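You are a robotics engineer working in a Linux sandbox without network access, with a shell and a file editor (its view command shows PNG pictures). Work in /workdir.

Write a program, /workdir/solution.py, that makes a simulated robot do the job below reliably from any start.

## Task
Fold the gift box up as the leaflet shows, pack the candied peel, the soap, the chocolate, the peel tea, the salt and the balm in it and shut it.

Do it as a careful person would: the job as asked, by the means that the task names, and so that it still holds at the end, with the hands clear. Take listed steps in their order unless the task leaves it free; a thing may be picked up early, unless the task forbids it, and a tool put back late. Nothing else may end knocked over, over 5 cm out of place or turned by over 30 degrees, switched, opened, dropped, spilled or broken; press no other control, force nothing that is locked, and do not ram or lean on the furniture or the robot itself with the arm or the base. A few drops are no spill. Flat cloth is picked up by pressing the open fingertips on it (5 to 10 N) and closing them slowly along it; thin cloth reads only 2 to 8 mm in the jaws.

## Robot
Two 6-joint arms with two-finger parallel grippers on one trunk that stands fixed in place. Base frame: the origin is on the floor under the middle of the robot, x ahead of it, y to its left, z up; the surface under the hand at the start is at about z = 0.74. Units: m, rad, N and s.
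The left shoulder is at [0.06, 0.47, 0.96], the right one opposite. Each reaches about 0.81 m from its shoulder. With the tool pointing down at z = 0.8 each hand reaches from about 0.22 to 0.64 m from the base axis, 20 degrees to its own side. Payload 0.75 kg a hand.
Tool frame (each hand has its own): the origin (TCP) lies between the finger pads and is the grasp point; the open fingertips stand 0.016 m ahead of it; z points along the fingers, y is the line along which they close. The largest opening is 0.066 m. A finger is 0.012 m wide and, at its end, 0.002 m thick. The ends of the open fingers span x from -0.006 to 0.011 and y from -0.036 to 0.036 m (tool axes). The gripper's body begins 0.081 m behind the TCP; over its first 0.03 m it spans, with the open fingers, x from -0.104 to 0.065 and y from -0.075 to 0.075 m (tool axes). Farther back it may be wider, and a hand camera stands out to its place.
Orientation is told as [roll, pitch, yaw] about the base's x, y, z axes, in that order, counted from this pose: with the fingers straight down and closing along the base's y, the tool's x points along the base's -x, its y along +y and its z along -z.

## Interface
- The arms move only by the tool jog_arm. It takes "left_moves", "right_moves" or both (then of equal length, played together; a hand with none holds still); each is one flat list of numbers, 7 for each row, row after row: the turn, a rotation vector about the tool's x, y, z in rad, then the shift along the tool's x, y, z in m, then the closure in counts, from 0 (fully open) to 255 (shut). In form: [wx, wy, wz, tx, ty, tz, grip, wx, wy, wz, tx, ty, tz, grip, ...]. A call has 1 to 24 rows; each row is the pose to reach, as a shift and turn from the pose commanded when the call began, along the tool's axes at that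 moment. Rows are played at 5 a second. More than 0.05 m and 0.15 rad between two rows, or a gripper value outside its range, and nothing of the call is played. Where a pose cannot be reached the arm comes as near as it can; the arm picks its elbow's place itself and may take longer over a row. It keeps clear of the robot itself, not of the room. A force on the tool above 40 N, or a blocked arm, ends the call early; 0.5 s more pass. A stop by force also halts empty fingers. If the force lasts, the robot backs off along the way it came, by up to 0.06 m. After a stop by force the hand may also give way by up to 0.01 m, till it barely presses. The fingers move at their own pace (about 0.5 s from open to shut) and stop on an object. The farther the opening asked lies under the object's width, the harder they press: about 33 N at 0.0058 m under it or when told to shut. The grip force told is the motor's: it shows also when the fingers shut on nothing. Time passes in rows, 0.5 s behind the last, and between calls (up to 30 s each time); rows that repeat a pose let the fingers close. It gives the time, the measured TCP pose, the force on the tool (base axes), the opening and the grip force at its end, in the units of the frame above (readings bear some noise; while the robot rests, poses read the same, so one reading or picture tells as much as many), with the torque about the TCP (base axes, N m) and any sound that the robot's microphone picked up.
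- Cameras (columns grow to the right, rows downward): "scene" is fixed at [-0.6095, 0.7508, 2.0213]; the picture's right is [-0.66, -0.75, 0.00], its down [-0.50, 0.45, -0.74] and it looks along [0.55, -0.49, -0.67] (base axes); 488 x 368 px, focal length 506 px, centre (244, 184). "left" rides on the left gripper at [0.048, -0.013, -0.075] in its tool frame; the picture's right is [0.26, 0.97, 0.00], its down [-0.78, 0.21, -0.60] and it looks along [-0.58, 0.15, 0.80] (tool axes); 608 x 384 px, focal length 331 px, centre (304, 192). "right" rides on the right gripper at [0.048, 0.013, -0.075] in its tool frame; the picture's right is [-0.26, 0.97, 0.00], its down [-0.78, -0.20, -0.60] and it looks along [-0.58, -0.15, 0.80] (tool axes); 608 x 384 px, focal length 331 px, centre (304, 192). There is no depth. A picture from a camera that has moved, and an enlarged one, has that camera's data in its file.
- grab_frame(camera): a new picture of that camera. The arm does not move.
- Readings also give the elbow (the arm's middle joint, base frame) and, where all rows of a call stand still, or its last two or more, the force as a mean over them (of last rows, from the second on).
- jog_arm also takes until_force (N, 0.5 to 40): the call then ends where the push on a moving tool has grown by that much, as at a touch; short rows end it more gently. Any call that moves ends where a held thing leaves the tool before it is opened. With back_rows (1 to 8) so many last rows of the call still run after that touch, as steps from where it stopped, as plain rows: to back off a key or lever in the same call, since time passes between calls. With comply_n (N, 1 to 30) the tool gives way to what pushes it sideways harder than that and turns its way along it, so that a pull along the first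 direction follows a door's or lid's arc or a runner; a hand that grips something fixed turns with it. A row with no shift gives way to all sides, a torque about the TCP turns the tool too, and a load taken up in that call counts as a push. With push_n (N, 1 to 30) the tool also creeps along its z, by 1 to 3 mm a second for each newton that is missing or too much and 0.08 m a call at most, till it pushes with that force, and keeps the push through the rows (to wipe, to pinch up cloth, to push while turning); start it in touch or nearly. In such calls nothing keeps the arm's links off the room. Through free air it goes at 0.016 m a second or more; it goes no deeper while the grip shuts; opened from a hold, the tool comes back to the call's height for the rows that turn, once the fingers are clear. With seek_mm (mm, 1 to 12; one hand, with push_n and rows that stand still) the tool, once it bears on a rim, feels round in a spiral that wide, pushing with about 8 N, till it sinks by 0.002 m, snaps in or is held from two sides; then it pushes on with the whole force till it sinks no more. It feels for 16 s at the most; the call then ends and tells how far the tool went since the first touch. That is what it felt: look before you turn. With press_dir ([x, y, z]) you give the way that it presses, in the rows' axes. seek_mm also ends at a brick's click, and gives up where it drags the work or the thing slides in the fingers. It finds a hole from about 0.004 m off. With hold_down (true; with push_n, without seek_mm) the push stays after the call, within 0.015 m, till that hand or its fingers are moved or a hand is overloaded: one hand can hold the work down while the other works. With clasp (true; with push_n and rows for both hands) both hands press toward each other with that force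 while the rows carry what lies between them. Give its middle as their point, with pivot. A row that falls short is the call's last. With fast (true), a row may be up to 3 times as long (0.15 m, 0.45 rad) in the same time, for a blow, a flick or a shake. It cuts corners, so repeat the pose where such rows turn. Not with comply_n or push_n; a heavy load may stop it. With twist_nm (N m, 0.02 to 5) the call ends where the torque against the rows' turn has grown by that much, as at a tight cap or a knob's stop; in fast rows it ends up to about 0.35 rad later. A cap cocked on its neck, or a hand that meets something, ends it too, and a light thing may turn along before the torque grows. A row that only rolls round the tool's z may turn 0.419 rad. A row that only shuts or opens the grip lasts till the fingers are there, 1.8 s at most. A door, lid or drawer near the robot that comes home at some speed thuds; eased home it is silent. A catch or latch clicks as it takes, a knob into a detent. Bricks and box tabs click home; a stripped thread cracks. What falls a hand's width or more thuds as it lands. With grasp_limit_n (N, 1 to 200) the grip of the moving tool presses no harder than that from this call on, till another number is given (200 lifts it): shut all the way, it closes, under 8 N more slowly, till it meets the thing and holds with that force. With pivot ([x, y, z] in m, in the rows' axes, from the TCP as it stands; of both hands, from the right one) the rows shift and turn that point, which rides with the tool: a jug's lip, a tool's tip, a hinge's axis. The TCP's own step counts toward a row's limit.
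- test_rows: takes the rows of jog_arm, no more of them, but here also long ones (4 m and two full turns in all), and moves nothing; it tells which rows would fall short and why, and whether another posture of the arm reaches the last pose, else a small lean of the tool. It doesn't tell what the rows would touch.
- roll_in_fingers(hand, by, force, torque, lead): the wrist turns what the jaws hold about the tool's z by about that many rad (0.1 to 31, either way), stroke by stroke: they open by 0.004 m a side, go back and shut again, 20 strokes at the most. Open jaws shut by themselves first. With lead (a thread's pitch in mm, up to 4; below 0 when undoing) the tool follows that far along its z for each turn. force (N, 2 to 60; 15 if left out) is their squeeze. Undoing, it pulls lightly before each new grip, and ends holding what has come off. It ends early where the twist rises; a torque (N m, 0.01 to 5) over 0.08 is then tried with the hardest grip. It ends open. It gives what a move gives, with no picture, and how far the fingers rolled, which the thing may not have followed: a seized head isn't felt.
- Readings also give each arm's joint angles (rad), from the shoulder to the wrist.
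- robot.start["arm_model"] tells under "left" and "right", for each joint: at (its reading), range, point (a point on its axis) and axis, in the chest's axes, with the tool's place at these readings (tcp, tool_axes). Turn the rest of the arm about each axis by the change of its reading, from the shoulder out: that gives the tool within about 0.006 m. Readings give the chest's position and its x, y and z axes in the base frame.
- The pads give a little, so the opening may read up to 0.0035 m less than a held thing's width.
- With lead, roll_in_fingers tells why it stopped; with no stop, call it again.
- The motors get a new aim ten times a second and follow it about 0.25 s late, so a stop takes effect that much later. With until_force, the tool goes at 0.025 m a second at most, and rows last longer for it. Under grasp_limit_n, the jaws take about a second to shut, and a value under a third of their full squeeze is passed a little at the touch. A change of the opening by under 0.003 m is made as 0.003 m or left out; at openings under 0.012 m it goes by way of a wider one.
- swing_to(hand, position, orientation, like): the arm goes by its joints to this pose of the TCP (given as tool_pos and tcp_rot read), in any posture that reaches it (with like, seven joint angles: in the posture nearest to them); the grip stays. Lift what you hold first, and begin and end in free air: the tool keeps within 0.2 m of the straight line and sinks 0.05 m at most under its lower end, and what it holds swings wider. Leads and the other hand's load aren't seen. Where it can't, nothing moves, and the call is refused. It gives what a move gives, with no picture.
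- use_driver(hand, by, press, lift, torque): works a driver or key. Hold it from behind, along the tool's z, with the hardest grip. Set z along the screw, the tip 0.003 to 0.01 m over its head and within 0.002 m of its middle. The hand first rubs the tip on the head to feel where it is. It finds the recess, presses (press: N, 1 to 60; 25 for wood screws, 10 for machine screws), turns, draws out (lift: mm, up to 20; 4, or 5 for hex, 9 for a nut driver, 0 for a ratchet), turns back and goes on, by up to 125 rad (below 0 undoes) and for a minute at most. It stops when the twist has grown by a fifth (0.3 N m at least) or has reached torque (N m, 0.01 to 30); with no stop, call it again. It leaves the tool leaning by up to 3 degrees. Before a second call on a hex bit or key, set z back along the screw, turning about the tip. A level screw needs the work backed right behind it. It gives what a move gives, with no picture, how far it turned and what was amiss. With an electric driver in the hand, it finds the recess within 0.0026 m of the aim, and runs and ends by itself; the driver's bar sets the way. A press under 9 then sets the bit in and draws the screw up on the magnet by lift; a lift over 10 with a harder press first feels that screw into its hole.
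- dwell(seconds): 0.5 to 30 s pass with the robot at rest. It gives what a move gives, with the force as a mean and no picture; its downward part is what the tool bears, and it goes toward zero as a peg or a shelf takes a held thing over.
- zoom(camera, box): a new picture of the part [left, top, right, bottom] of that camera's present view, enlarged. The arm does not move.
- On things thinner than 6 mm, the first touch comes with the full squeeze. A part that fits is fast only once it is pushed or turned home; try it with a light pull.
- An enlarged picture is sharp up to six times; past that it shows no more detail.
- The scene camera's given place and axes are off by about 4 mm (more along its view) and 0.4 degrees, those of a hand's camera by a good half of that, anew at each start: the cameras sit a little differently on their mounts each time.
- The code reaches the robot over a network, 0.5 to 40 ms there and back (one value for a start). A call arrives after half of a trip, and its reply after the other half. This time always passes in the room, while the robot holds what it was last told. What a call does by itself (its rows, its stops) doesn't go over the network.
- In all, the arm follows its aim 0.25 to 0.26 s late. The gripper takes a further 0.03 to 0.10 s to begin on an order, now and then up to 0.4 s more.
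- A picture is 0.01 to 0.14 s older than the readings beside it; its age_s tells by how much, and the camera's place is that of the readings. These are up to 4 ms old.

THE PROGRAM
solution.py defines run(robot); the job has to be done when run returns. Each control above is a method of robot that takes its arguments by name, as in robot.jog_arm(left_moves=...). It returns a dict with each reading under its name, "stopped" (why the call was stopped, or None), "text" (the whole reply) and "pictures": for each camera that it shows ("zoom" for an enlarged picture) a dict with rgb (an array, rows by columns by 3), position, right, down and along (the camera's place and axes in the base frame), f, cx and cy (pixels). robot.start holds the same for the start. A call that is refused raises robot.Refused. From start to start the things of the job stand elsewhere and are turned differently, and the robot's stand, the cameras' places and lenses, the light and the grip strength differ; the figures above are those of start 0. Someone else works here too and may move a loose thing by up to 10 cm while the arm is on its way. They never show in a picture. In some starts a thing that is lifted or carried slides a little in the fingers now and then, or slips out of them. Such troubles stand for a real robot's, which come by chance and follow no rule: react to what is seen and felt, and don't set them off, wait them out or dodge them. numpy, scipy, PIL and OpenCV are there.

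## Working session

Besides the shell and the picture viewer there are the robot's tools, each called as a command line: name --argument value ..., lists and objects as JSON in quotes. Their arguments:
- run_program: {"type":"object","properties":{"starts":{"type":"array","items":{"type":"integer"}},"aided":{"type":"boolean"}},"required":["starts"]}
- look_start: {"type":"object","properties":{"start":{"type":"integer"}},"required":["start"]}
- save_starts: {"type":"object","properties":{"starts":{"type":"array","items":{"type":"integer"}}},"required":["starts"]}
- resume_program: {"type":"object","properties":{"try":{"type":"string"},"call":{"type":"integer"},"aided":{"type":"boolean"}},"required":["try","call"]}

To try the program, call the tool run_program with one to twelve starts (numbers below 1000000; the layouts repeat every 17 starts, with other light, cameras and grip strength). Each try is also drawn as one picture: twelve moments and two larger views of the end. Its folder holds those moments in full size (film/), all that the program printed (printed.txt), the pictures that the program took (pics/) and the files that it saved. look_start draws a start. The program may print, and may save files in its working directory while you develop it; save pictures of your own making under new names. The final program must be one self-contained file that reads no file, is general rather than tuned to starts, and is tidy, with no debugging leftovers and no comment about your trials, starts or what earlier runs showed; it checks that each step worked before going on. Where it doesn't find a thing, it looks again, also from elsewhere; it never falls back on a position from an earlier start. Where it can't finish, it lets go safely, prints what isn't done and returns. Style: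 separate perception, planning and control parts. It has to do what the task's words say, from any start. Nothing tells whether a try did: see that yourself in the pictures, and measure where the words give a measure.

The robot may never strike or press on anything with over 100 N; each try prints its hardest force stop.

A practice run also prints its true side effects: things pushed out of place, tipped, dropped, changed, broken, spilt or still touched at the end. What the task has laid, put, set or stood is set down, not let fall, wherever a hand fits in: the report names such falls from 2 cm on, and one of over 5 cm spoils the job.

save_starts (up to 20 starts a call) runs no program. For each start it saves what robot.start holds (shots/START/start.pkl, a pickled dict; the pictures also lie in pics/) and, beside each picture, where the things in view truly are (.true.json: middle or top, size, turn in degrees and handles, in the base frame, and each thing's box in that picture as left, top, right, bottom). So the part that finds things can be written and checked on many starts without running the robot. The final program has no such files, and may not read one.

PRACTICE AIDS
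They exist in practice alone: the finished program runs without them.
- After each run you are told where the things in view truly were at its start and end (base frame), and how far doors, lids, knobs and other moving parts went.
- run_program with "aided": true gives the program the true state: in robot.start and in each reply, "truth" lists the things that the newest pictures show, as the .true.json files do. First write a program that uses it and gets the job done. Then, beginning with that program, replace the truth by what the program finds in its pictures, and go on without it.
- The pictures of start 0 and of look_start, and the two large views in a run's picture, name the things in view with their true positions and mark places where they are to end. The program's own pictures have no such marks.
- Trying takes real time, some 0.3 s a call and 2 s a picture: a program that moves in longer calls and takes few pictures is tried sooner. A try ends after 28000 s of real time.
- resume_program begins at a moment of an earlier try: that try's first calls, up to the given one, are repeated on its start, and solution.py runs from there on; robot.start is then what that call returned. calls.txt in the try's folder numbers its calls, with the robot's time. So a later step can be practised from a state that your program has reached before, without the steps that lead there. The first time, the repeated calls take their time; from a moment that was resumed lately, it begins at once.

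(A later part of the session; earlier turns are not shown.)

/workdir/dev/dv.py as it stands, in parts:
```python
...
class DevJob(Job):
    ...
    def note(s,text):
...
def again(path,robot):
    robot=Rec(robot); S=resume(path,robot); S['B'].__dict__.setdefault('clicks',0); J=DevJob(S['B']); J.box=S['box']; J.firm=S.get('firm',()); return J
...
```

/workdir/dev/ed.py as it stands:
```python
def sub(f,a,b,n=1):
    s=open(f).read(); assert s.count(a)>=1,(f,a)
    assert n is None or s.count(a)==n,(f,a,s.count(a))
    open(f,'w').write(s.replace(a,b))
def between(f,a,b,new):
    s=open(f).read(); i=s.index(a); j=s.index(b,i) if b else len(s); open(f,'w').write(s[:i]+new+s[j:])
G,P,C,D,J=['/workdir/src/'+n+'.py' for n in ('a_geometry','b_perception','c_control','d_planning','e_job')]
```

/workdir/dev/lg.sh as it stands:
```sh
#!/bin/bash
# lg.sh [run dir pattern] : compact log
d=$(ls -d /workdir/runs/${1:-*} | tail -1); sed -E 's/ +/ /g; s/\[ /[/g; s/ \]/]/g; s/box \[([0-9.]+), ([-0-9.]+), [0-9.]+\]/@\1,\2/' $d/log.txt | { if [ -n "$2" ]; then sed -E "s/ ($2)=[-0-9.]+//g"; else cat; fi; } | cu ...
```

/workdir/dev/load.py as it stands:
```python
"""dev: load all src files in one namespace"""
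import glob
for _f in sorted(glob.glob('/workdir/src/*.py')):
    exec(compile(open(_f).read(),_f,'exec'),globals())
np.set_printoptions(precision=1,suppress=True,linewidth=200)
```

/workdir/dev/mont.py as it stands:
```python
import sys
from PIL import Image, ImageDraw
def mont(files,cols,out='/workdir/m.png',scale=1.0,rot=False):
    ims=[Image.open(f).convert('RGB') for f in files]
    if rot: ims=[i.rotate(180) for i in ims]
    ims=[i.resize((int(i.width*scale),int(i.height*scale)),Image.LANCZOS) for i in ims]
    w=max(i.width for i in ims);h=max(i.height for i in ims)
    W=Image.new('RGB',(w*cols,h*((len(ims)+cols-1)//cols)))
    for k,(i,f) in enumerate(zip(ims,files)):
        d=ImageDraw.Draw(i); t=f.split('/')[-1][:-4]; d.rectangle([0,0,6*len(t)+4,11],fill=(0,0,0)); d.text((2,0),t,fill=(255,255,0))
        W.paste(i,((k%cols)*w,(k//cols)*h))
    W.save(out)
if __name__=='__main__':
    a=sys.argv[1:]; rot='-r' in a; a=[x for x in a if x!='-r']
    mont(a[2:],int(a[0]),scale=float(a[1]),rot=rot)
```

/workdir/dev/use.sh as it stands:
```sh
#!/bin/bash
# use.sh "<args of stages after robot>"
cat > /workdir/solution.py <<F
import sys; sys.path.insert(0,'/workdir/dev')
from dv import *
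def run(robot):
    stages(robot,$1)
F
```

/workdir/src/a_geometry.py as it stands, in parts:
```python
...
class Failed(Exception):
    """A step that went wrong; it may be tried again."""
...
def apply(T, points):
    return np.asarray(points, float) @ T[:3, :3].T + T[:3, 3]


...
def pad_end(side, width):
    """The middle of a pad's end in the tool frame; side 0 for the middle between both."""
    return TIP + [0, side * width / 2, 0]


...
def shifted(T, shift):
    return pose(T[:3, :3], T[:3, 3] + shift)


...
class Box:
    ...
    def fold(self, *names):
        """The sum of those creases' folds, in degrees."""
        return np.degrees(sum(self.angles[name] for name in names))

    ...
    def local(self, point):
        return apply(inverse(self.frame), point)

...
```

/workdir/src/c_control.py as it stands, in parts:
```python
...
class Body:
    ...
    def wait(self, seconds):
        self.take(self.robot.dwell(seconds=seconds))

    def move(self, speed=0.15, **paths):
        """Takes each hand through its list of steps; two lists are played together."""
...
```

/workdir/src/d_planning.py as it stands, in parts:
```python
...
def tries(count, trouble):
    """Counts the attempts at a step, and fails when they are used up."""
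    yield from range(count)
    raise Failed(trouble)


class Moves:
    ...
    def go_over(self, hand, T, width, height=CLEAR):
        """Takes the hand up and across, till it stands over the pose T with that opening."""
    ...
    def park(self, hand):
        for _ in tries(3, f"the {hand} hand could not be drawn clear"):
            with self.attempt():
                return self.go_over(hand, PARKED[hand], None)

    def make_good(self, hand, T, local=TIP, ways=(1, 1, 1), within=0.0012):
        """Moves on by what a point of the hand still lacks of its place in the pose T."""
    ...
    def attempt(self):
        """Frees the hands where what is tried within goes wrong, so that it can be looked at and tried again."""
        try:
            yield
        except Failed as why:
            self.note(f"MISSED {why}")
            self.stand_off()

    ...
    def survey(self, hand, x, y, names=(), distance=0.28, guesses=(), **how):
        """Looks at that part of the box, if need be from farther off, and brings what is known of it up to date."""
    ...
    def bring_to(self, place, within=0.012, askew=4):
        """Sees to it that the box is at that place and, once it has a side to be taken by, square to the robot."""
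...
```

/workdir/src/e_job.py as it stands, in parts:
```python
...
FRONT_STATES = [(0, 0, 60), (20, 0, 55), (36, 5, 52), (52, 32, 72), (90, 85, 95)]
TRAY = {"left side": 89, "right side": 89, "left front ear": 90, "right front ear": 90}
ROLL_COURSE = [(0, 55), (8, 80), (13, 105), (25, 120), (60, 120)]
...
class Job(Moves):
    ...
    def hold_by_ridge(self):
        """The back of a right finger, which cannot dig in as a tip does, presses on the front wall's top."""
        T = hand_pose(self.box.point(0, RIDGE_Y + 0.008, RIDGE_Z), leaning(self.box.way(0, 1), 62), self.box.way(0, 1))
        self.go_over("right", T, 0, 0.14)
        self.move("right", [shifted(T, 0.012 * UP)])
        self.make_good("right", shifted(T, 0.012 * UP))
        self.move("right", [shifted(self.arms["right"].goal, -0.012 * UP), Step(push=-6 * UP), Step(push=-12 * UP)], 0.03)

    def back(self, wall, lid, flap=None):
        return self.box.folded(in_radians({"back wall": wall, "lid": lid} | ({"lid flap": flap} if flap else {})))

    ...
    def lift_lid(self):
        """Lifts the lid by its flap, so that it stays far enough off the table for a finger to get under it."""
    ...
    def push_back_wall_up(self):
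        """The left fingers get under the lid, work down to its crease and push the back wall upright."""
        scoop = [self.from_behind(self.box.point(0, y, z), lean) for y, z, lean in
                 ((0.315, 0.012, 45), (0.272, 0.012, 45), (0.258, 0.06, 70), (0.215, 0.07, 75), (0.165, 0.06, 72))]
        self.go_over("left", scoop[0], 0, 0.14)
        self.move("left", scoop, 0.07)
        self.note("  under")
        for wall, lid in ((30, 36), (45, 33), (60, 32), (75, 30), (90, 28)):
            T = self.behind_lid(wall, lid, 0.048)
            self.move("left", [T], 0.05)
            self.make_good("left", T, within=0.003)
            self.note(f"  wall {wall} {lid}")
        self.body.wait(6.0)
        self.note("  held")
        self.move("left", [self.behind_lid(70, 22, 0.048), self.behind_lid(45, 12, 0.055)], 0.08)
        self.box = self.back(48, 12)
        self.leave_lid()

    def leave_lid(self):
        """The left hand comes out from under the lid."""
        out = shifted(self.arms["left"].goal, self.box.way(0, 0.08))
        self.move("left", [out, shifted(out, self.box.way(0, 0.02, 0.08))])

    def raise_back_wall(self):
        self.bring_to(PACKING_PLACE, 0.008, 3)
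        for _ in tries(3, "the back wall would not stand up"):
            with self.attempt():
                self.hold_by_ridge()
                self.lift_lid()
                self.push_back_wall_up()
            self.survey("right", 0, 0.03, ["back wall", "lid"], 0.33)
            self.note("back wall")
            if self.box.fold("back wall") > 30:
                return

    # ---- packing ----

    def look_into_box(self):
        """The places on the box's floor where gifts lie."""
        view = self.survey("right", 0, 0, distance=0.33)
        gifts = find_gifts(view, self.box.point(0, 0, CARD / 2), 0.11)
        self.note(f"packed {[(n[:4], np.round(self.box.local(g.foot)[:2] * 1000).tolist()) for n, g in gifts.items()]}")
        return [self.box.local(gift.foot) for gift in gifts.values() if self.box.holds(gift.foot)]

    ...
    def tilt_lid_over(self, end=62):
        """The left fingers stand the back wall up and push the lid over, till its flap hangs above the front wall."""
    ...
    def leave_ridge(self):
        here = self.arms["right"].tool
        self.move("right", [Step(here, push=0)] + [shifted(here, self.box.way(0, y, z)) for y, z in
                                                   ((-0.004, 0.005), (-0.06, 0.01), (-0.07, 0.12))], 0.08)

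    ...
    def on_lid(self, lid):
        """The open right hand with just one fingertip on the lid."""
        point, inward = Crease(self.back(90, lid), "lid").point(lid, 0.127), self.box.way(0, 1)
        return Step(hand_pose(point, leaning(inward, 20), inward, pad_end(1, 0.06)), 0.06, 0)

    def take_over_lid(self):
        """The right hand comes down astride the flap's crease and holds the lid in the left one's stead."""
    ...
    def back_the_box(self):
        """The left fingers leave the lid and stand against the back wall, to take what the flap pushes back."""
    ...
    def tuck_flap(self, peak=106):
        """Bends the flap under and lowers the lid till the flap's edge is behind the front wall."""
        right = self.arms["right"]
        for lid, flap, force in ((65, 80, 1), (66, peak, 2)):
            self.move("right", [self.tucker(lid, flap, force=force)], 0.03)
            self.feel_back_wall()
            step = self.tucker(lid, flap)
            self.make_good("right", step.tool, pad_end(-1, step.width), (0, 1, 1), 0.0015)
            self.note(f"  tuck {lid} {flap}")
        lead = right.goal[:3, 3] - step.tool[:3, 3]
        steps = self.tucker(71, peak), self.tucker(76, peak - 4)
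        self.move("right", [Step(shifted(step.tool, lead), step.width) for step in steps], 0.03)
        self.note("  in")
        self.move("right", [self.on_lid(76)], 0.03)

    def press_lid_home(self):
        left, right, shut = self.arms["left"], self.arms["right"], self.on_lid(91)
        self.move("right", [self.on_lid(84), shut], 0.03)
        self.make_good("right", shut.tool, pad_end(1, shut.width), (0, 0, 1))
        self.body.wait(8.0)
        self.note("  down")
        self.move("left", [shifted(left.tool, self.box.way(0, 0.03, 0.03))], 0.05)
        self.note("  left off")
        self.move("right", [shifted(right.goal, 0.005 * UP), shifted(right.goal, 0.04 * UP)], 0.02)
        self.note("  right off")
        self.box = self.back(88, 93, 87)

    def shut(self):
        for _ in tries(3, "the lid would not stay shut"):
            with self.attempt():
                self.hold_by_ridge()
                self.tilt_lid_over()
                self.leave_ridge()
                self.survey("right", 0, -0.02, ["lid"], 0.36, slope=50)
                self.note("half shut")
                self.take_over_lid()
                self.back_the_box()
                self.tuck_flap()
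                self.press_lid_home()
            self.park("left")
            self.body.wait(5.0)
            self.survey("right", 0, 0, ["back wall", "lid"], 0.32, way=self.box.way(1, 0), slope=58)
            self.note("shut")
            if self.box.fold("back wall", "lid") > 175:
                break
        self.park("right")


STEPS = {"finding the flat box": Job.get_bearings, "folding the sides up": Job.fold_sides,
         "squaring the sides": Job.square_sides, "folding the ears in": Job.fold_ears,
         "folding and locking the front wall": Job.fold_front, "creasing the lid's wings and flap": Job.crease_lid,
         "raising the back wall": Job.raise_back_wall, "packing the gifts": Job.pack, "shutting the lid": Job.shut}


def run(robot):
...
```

```bash
cd /workdir && dev/lg.sh 102_start205 'RBE|LBE|RFE|LFE|RS|LS|WT|IW'; python3 dev/mont.py 3 1 runs/102_start205/ov*.png
```

```text
[942] on ridge: R w=0.0 sq=0 F=19 e=[1.3 0.1 -0.] | @0.358,-0.024 y-1 t0 FW=90.5 BW=42 LID=9.6 RW=93.8 FLAP=57.9
[948] tilted: L w=0.0 sq=19 F=10 e=[4.9 1.5 0.1] R w=0.0 sq=0 F=20 e=[1.4 0.2 -0.] | @0.358,-0.024 y-1 t0 FW=90.5 BW=90.5 LID=59.3 RW=93.8 FLAP=57.8
[952] left ridge: L w=0.0 sq=19 F=9 e=[4.8 0.6 0.5] R w=0.4 sq=0 F=5 e=[-0.1 1.8 2.5] | @0.358,-0.024 y-1 t0 FW=89.5 BW=90.4 LID=59.3 RW=93.8 FLAP=57.8
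[957] off tilt: L w=0.0 sq=19 F=9 e=[1.2 -1.1 -0.6] R w=0.4 sq=0 F=6 e=[-0. 1.6 2.7] | @0.358,-0.025 y-1 t0 FW=89.5 BW=82.2 LID=46.5 RW=93.8 FLAP=57.8
[965] truth: | @0.358,-0.026 y0 t0 FW=89.5 LID=30.9 LW=89.1 FLAP=57.7
[965] after tilt: (357.4,-21.3,0.1) FW=90 BW=47 LID=31 RW=94 LW=89 FLAP=63 sh=0.87 | @0.358,-0.026 y0 t0 FW=89.5 LID=30.9 LW=89.1 FLAP=57.7
[973] on ridge: R w=0.0 sq=0 F=15 e=[0.8 -0.7 -1.8] | @0.358,-0.026 y0 t0 FW=90.3 BW=47.1 LID=30.9 RW=93.8 FLAP=57.7
[979] tilted: L w=0.0 sq=19 F=9 e=[3.5 0.8 -0.6] R w=0.0 sq=0 F=15 e=[0.8 -0.7 -1.8] | @0.358,-0.026 y0 t0 FW=90.4 BW=90.5 LID=59.4 RW=93.8 FLAP=57.7
[983] left ridge: L w=0.0 sq=19 F=9 e=[3.3 0.4 -0.6] R w=0.8 sq=0 F=5 e=[0.8 1.3 1.1] | @0.358,-0.026 y0 t0 FW=89.5 BW=90.4 LID=59.5 RW=93.8 FLAP=57.7
[986] half: (357.2,-23.8,0.2) FW=90 BW=93 LID=58 RW=93 LW=89 FLAP=63 sh=0.94 | @0.358,-0.026 y0 t0 FW=89.5 BW=90.4 LID=59.5 LW=89.1 FLAP=57.7
[992] on lid: L w=0.0 sq=19 F=8 e=[1.7 -1. -0.9] R w=51.6 sq=0 F=12 e=[-1. 2.7 1.7] | @0.358,-0.026 y0 t0 FW=89.5 BW=90.4 LID=62.7 LW=89.1 FLAP=57.7
[996] behind: L w=0.0 sq=19 F=7 e=[0.7 -0.1 -0.7] R w=51.6 sq=0 F=12 e=[-0.9 2.7 1.6] | @0.358,-0.026 y0 t0 BW=90.4 LID=62.7 FLAP=57.7
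[1000] backstop: L w=0.0 sq=19 F=7 e=[0.9 -0.4 -1.5] R w=51.6 sq=0 F=13 e=[-0.9 2.7 1.6] | @0.358,-0.026 y0 t0 BW=90.4 LID=62.7 FLAP=57.7
 STOP 1004 stopped in row 2 (right hand): the force on the tool passed its limit at 40 N (the reading
[1005] MISSED the right hand met something: (357.2,-24.3,0.2) FW=90 BW=93 LID=58 RW=93 LW=89 FLAP=63 sh=0.94 | @0.362,-0.023 y0 t0 BW=90.4 LID=85.1 FLAP=46
[1018] off no tuck: L w=0.0 sq=19 F=8 e=[-3.1 -1. -0.2] R w=66.0 sq=0 F=5 e=[-0.7 0.4 -1.] | @0.362,-0.023 y0 t0 FW=89.5 BW=81.5 LID=57.1 FLAP=48.1
[1028] truth: | @0.326,0.001 y-8 t0 FW=89.5 LID=50.3 LW=89.1 FLAP=58.2
[1028] after no tuck: (324.8,5.0,-8.1) FW=90 BW=50 LID=51 RW=93 LW=90 FLAP=59 sh=0.80 | @0.326,0.001 y-8 t0 FW=89.5 LID=50.3 LW=89.1 FLAP=58.2
CKPT notuck 1028 @0.326,0.001 y-8 t0 FW=89.5 LID=50.3 LW=89.1 FLAP=58.2
```

View /workdir/m.png

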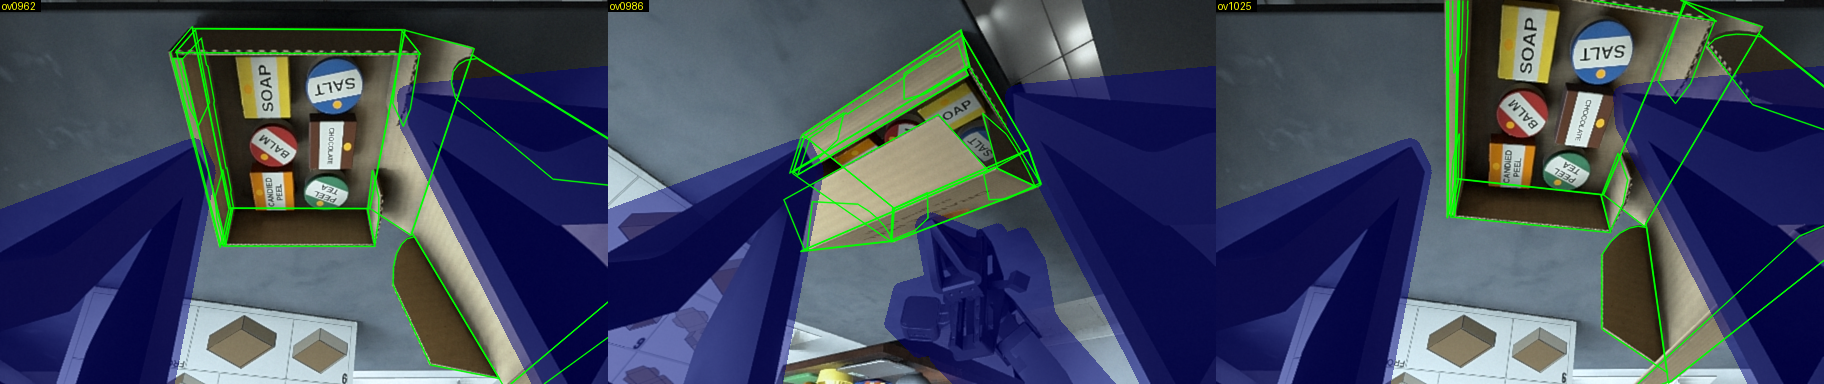

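```bash
cd /workdir/dev && python3 - <<'E'
from ed import *
sub(J,'''        self.box = self.back(48, 12)
        self.leave_lid()
''','''        self.box = self.back(48, 12)
''')
between(J,'    def leave_lid(self):','    # ---- packing ----','''    def leave_lid(self):
        """The left hand comes straight back, out of the way of a lid that springs open."""
        here = self.arms["left"].tool
        out = shifted(here, self.box.way(0, 0.24 - self.box.local(apply(here, TIP))[1]))
        if self.box.local(apply(here, TIP))[1] < 0.23:
            with self.attempt():
                self.move("left", [out, shifted(out, self.box.way(0, 0.02, 0.08))], 0.1)

    def raise_back_wall(self):
        self.bring_to(PACKING_PLACE, 0.008, 3)
        for _ in tries(4, "the back wall would not stand up"):
            with self.attempt():
                self.hold_by_ridge()
                if self.box.fold("back wall", "lid") < 18:
                    self.lift_lid()
                self.push_back_wall_up()
            self.leave_lid()
            self.survey("right", 0, 0.03, ["back wall", "lid"], 0.33, [self.back(*state) for state in RISING_STATES])
            self.note("back wall")
            if self.box.fold("back wall") > 30:
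                return

''')
between(J,'    def press_lid_home(self):','STEPS = {','''    def press_lid_home(self):
        right, shut = self.arms["right"], self.on_lid(91)
        self.move("right", [self.on_lid(76), self.on_lid(84), shut], 0.03)
        self.make_good("right", shut.tool, pad_end(1, shut.width), (0, 0, 1))
        self.body.wait(8.0)
        self.note("  down")
        self.leave_lid()
        self.note("  left off")
        self.move("right", [shifted(right.goal, 0.005 * UP), shifted(right.goal, 0.04 * UP)], 0.02)
        self.move("right", [shifted(right.goal, self.box.way(0, -0.08, 0.03))], 0.08)
        self.note("  right off")

    def shut(self):
        for _ in tries(4, "the lid would not stay shut"):
            with self.attempt():
                if self.box.fold("back wall", "lid") < 155:
                    self.hold_by_ridge()
                    self.tilt_lid_over()
                    self.leave_ridge()
                    self.survey("right", 0, -0.02, ["lid"], 0.36, slope=50)
                    self.note("half shut")
                    self.take_over_lid()
                    self.back_the_box()
                    self.tuck_flap()
                else:
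                    self.go_over("right", self.on_lid(76).tool, self.on_lid(76).width, 0.15)
                self.press_lid_home()
            self.leave_lid()
            self.park("left")
            self.body.wait(5.0)
            self.survey("right", 0, 0, ["back wall", "lid"], 0.32, [self.back(*state) for state in SHUTTING_STATES],
                        way=self.box.way(1, 0), slope=58)
            self.note("shut")
            if self.box.fold("back wall", "lid") > 175:
                break
        self.park("right")


''')
sub(J,'''        self.note("  in")
        self.move("right", [self.on_lid(76)], 0.03)
''','''        self.note("  in")
''')
sub(J,'''TRAY = {''','''RISING_STATES = [(0, 0), (6, 14), (44, 10)]
SHUTTING_STATES = [(44, 12, 58), (48, 32, 58), (51, 51, 60), (88, 78, 87), (88, 93, 87)]
TRAY = {''')
E
cd .. && cat > solution.py <<'E'
import sys; sys.path.insert(0,'/workdir/dev')
from dv import *
class X(DevJob):
    k=0
    def tuck_flap(s):
        s.k+=1
        if s.k>1: Job.tuck_flap(s)
    def press_lid_home(s):
        if s.k==2:
            s.move('right',[s.on_lid(76),s.on_lid(82)],0.03); raise Failed('test')
        Job.press_lid_home(s)
def run(robot):
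    J=again('098_start205/pack',robot); J.__class__=X; J.verbose=True; J.both=True
    J.shut()
E
```

```text
(no output)
```

resume_program --try "098_start205" --call 931 --aided true

```text
start 205: the program crashed; ended at 1669 s after 122 calls; force stops 1, the hardest at 41 N; side effects: none; picture: runs/103_start205/film.png
truly, at the start (base frame, m): gift box middle [0.421, 0.021, 0.741], turned 11.0 degrees; candied peel middle [0.346, -0.233, 0.749], turned -97.0 degrees; gift box inside top [0.421, 0.022, 0.743], turned 11.0 degrees; soap middle [0.449, -0.249, 0.749], turned -114.0 degrees; chocolate middle [0.554, -0.25, 0.748], turned -62.0 degrees; peel tea middle [0.351, -0.367, 0.749], turned -64.0 degrees; salt middle [0.451, -0.364, 0.749], turned -63.0 degrees; balm middle [0.546, -0.335, 0.748], turned -86.0 degrees; gift box left side middle [0.299, -0.003, 0.741], turned to 0.0 degrees (shut 90.0, open 0.0); gift box left back ear middle [0.279, 0.103, 0.741], turned to 0.0 degrees (shut 90.0, open 0.0); gift box left front ear middle [0.32, -0.109, 0.741], turned to -0.0 degrees (shut 90.0, open 0.0); gift box back wall middle [0.4, 0.128, 0.741], turned to -0.0 degrees (shut 90.0, open 0.0); gift box front wall middle [0.442, -0.087, 0.741], turned to -0.0 degrees (shut 90.0, open 0.0); gift box wall top middle [0.448, -0.117, 0.741], turned to -0.0 degrees (shut 90.0, open 0.0); gift box left lid wing middle [0.269, 0.212, 0.741], turned to 0.0 degrees (shut 90.0, open 0.0); gift box inner wall middle [0.453, -0.147, 0.741], turned to -0.0 degrees (shut 90.0, open 0.0)
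truly, at the end (base frame, m): gift box middle [0.363, -0.023, 0.741], turned 0.0 degrees; gift box left lid wing middle [0.27, -0.021, 0.786], turned to 88.7 degrees (shut 90.0, open 0.0); gift box left side middle [0.266, -0.023, 0.769], turned to 89.3 degrees (shut 90.0, open 0.0); gift box lid middle [0.363, -0.015, 0.806], turned to 85.4 degrees (shut 90.0, open 0.0); gift box left back ear middle [0.295, 0.056, 0.769], turned to 89.4 degrees (shut 90.0, open 0.0); gift box lid flap middle [0.362, -0.093, 0.793], turned to 92.1 degrees (shut 90.0, open 0.0); gift box wall top middle [0.362, -0.102, 0.797], turned to 84.4 degrees (shut 90.0, open 0.0); gift box inner wall middle [0.362, -0.098, 0.77], turned to 94.8 degrees (shut 90.0, open 0.0); gift box back wall middle [0.363, 0.06, 0.769], turned to 87.2 degrees (shut 90.0, open 0.0); gift box front wall middle [0.362, -0.105, 0.769], turned to 89.5 degrees (shut 90.0, open 0.0); gift box right side middle [0.459, -0.023, 0.769], turned to 89.4 degrees (shut 90.0, open 0.0)
truly, parts that move: gift box left side turns from 90 (shut) to 0 (open) degrees: 0 at the start, 0 to 89.3 on the way, 89.3 at the end; gift box left back ear turns from 90 (shut) to 0 (open) degrees: 0 at the start, 0 to 90.1 on the way, 89.4 at the end; gift box left front ear turns from 90 (shut) to 0 (open) degrees: -0 at the start, -0 to -0 on the way, -0 at the end; gift box back wall turns from 90 (shut) to 0 (open) degrees: -0 at the start, -0 to 90.5 on the way, 87.2 at the end; gift box front wall turns from 90 (shut) to 0 (open) degrees: -0 at the start, -0 to 90.5 on the way, 89.5 at the end; gift box wall top turns from 90 (shut) to 0 (open) degrees: -0 at the start, -0 to 84.8 on the way, 84.4 at the end; gift box left lid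 wing turns from 90 (shut) to 0 (open) degrees: 0 at the start, 0 to 89.1 on the way, 88.7 at the end; gift box inner wall turns from 90 (shut) to 0 (open) degrees: -0 at the start, -0 to 94.8 on the way, 94.8 at the end
Traceback (most recent call last):
  File "solution.py", line 14, in run
    J.shut()
    ~~~~~~^^
  File "/workdir/src/e_job.py", line 550, in shut
    for _ in tries(4, "the lid would not stay shut"):
             ~~~~~^^^^^^^^^^^^^^^^^^^^^^^^^^^^^^^^^^
  File "/workdir/src/d_planning.py", line 36, in tries
    raise Failed(trouble)
load.Failed: the lid would not stay shut
```

```bash
cd /workdir && dev/lg.sh 103_start205 'RBE|LBE|RFE|LFE|RS|LS|WT|IW|FW|RW|LW' | sed -E 's/ sq=[0-9]+//g'
```

```text
[945] tilted: L w=0.0 F=10 e=[4.9 1.4 0.4] R w=0.0 F=19 e=[0.6 0.3 0.] | @0.358,-0.024 y-1 t0 BW=90.5 LID=59.3 FLAP=57.8
[949] half shut: (357.8,-22.5,0.1) BW=93 LID=57 FLAP=63 sh=0.97 | @0.358,-0.025 y-1 t0 BW=90.4 LID=59.4 FLAP=57.8
[955] on lid: L w=0.0 F=8 e=[2. -1.5 0.] R w=51.2 F=12 e=[-0.8 3.1 2.3] | @0.358,-0.025 y-1 t0 BW=90.4 LID=62.5 FLAP=57.8
[959] behind: L w=0.0 F=7 e=[0.4 -0.3 -1.5] R w=51.2 F=12 e=[-0.7 2.9 2.2] | @0.358,-0.025 y-1 t0 BW=90.4 LID=62.5 FLAP=57.8
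[963] backstop: L w=0.0 F=8 e=[0.1 -0.3 -1.5] R w=51.2 F=11 e=[-0.7 2.9 2.2] | @0.358,-0.025 y-1 t0 BW=90.4 LID=62.5 FLAP=57.8
 STOP 967 stopped in row 2 (right hand): the force on the tool passed its limit at 41 N (the reading
[968] MISSED the right hand met something: (357.8,-22.9,0.1) BW=93 LID=57 FLAP=63 sh=0.97 | @0.363,-0.021 y0 t0 BW=90.5 LID=84.8 FLAP=47.4
[982] shut: (362.6,-16.3,0.5) BW=49 LID=49 FLAP=58 sh=0.87 | @0.363,-0.021 y0 t0 LID=49.2 FLAP=49.1
[992] tilted: L w=0.0 F=9 e=[1.5 1.3 0.2] R w=0.0 F=17 e=[0.4 -0.1 -2.1] | @0.363,-0.021 y0 t0 BW=85.5 LID=65.4 FLAP=49.1
[996] half shut: (362.4,-18.5,0.7) BW=88 LID=63 FLAP=58 sh=0.96 | @0.363,-0.021 y0 t0 BW=85.4 LID=65.6 FLAP=49.1
[1002] on lid: L w=0.0 F=8 e=[1.6 0.7 0.1] R w=52.8 F=12 e=[-1. 1.3 0.6] | @0.363,-0.021 y0 t0 BW=85.1 LID=69.6 FLAP=49.1
[1006] behind: L w=0.0 F=7 e=[-0.3 -0.4 -0.5] R w=52.8 F=11 e=[-0.8 1.3 0.6] | @0.363,-0.021 y0 t0 BW=85.1 LID=69.6 FLAP=49.1
[1010] backstop: L w=0.0 F=8 e=[1.6 1.6 -1.1] R w=52.8 F=11 e=[-0.7 1.2 0.6] | @0.363,-0.023 y0 t0 BW=85.3 LID=69 FLAP=49.1
[1014] tuck 65 80: L w=0.0 F=8 e=[1.5 1.4 -1.4] R w=44.2 F=9 e=[0.1 0.1 0.9] | @0.363,-0.023 y0 t0 BW=85.3 LID=70.9 FLAP=72.6
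[1019] tuck 66 106: L w=0.0 F=7 e=[1.5 1.4 -1.6] R w=34.0 F=4 e=[2.5 -0.9 2.9] | @0.363,-0.023 y0 t0 BW=85.3 LID=71 FLAP=100.7
[1023] in: L w=0.0 F=8 e=[1.5 1.5 -1.7] R w=37.2 F=4 e=[2.4 -0.2 -0.1] | @0.363,-0.022 y0 t0 BW=86.7 LID=80.9 FLAP=97.4
[1024] MISSED test: (362.3,-17.1,0.7) BW=88 LID=63 FLAP=58 sh=0.96 | @0.363,-0.023 y0 t0 BW=87.1 LID=84.7 FLAP=92.4
[1035] shut: (362.3,-18.4,0.5) BW=88 LID=85 FLAP=87 sh=0.88 | @0.363,-0.023 y0 t0 BW=87.1 LID=85 FLAP=92.3
[1037] MISSED test: (362.3,-18.4,0.5) BW=88 LID=85 FLAP=87 sh=0.88 | @0.363,-0.023 y0 t0 BW=87.1 LID=85.1 FLAP=92.2
[1044] shut: (362.3,-18.5,0.5) BW=88 LID=85 FLAP=87 sh=0.87 | @0.363,-0.023 y0 t0 BW=87.1 LID=85.1 FLAP=92.2
[1046] MISSED test: (362.3,-18.5,0.5) BW=88 LID=85 FLAP=87 sh=0.87 | @0.363,-0.023 y0 t0 BW=87.1 LID=85.2 FLAP=92.2
[1053] shut: (362.1,-18.7,0.5) BW=88 LID=85 FLAP=87 sh=0.87 | @0.363,-0.023 y0 t0 BW=87.2 LID=85.4 FLAP=92.1
```

```bash
cd /workdir && grep -h "\] shut:" runs/09[358]*/log.txt | sed -E 's/ +/ /g; s/(RS|LS|RBE|LBE|RFE|LFE|FW|WT|IW|RW|LW)=[-0-9.]+ //g' | cut -c1-150; dev/use.sh "None"; cp -r src/* src_v5/
```

```text
[1020] shut: (357.9,-18.5,-1.2) BW=88 LID=90 FLAP=87 sh=0.94 | box [0.357, -0.018, 0.741] y-1 t0 LID=94 FLAP=85.8
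[1250] shut: (358.6,-21.8,-0.7) BW=88 LID=90 FLAP=87 sh=0.83 | box [0.361, -0.02, 0.741] y0 t0 LID=93.6 FLAP=86.3
[1436] shut: (361.9,-22.5,-0.4) BW=88 LID=91 FLAP=87 sh=0.70 | box [0.369, -0.019, 0.741] y0 t0 LID=90.9 FLAP=89.1
[970] shut: (359.8,-22.7,-0.5) BW=88 LID=90 FLAP=87 sh=0.87 | box [0.357, -0.022, 0.741] y0 t0 LID=94 FLAP=85.9
[1147] shut: (357.6,-23.6,-0.9) BW=88 LID=90 FLAP=87 sh=0.88 | box [0.358, -0.022, 0.741] y0 t0 LID=94.1 FLAP=85.7
[1066] shut: (359.5,-21.6,-1.0) BW=88 LID=90 FLAP=87 sh=0.88 | box [0.367, -0.019, 0.741] y0 t0 LID=93.8 FLAP=86
[1135] shut: (361.0,-26.2,-0.4) BW=88 LID=90 FLAP=87 sh=0.88 | box [0.363, -0.022, 0.741] y0 t0 LID=93.7 FLAP=86.1
[1049] shut: (361.8,-19.5,-1.0) BW=88 LID=91 FLAP=87 sh=0.85 | box [0.361, -0.018, 0.741] y-1 t0 LID=94.1 FLAP=85.7
```

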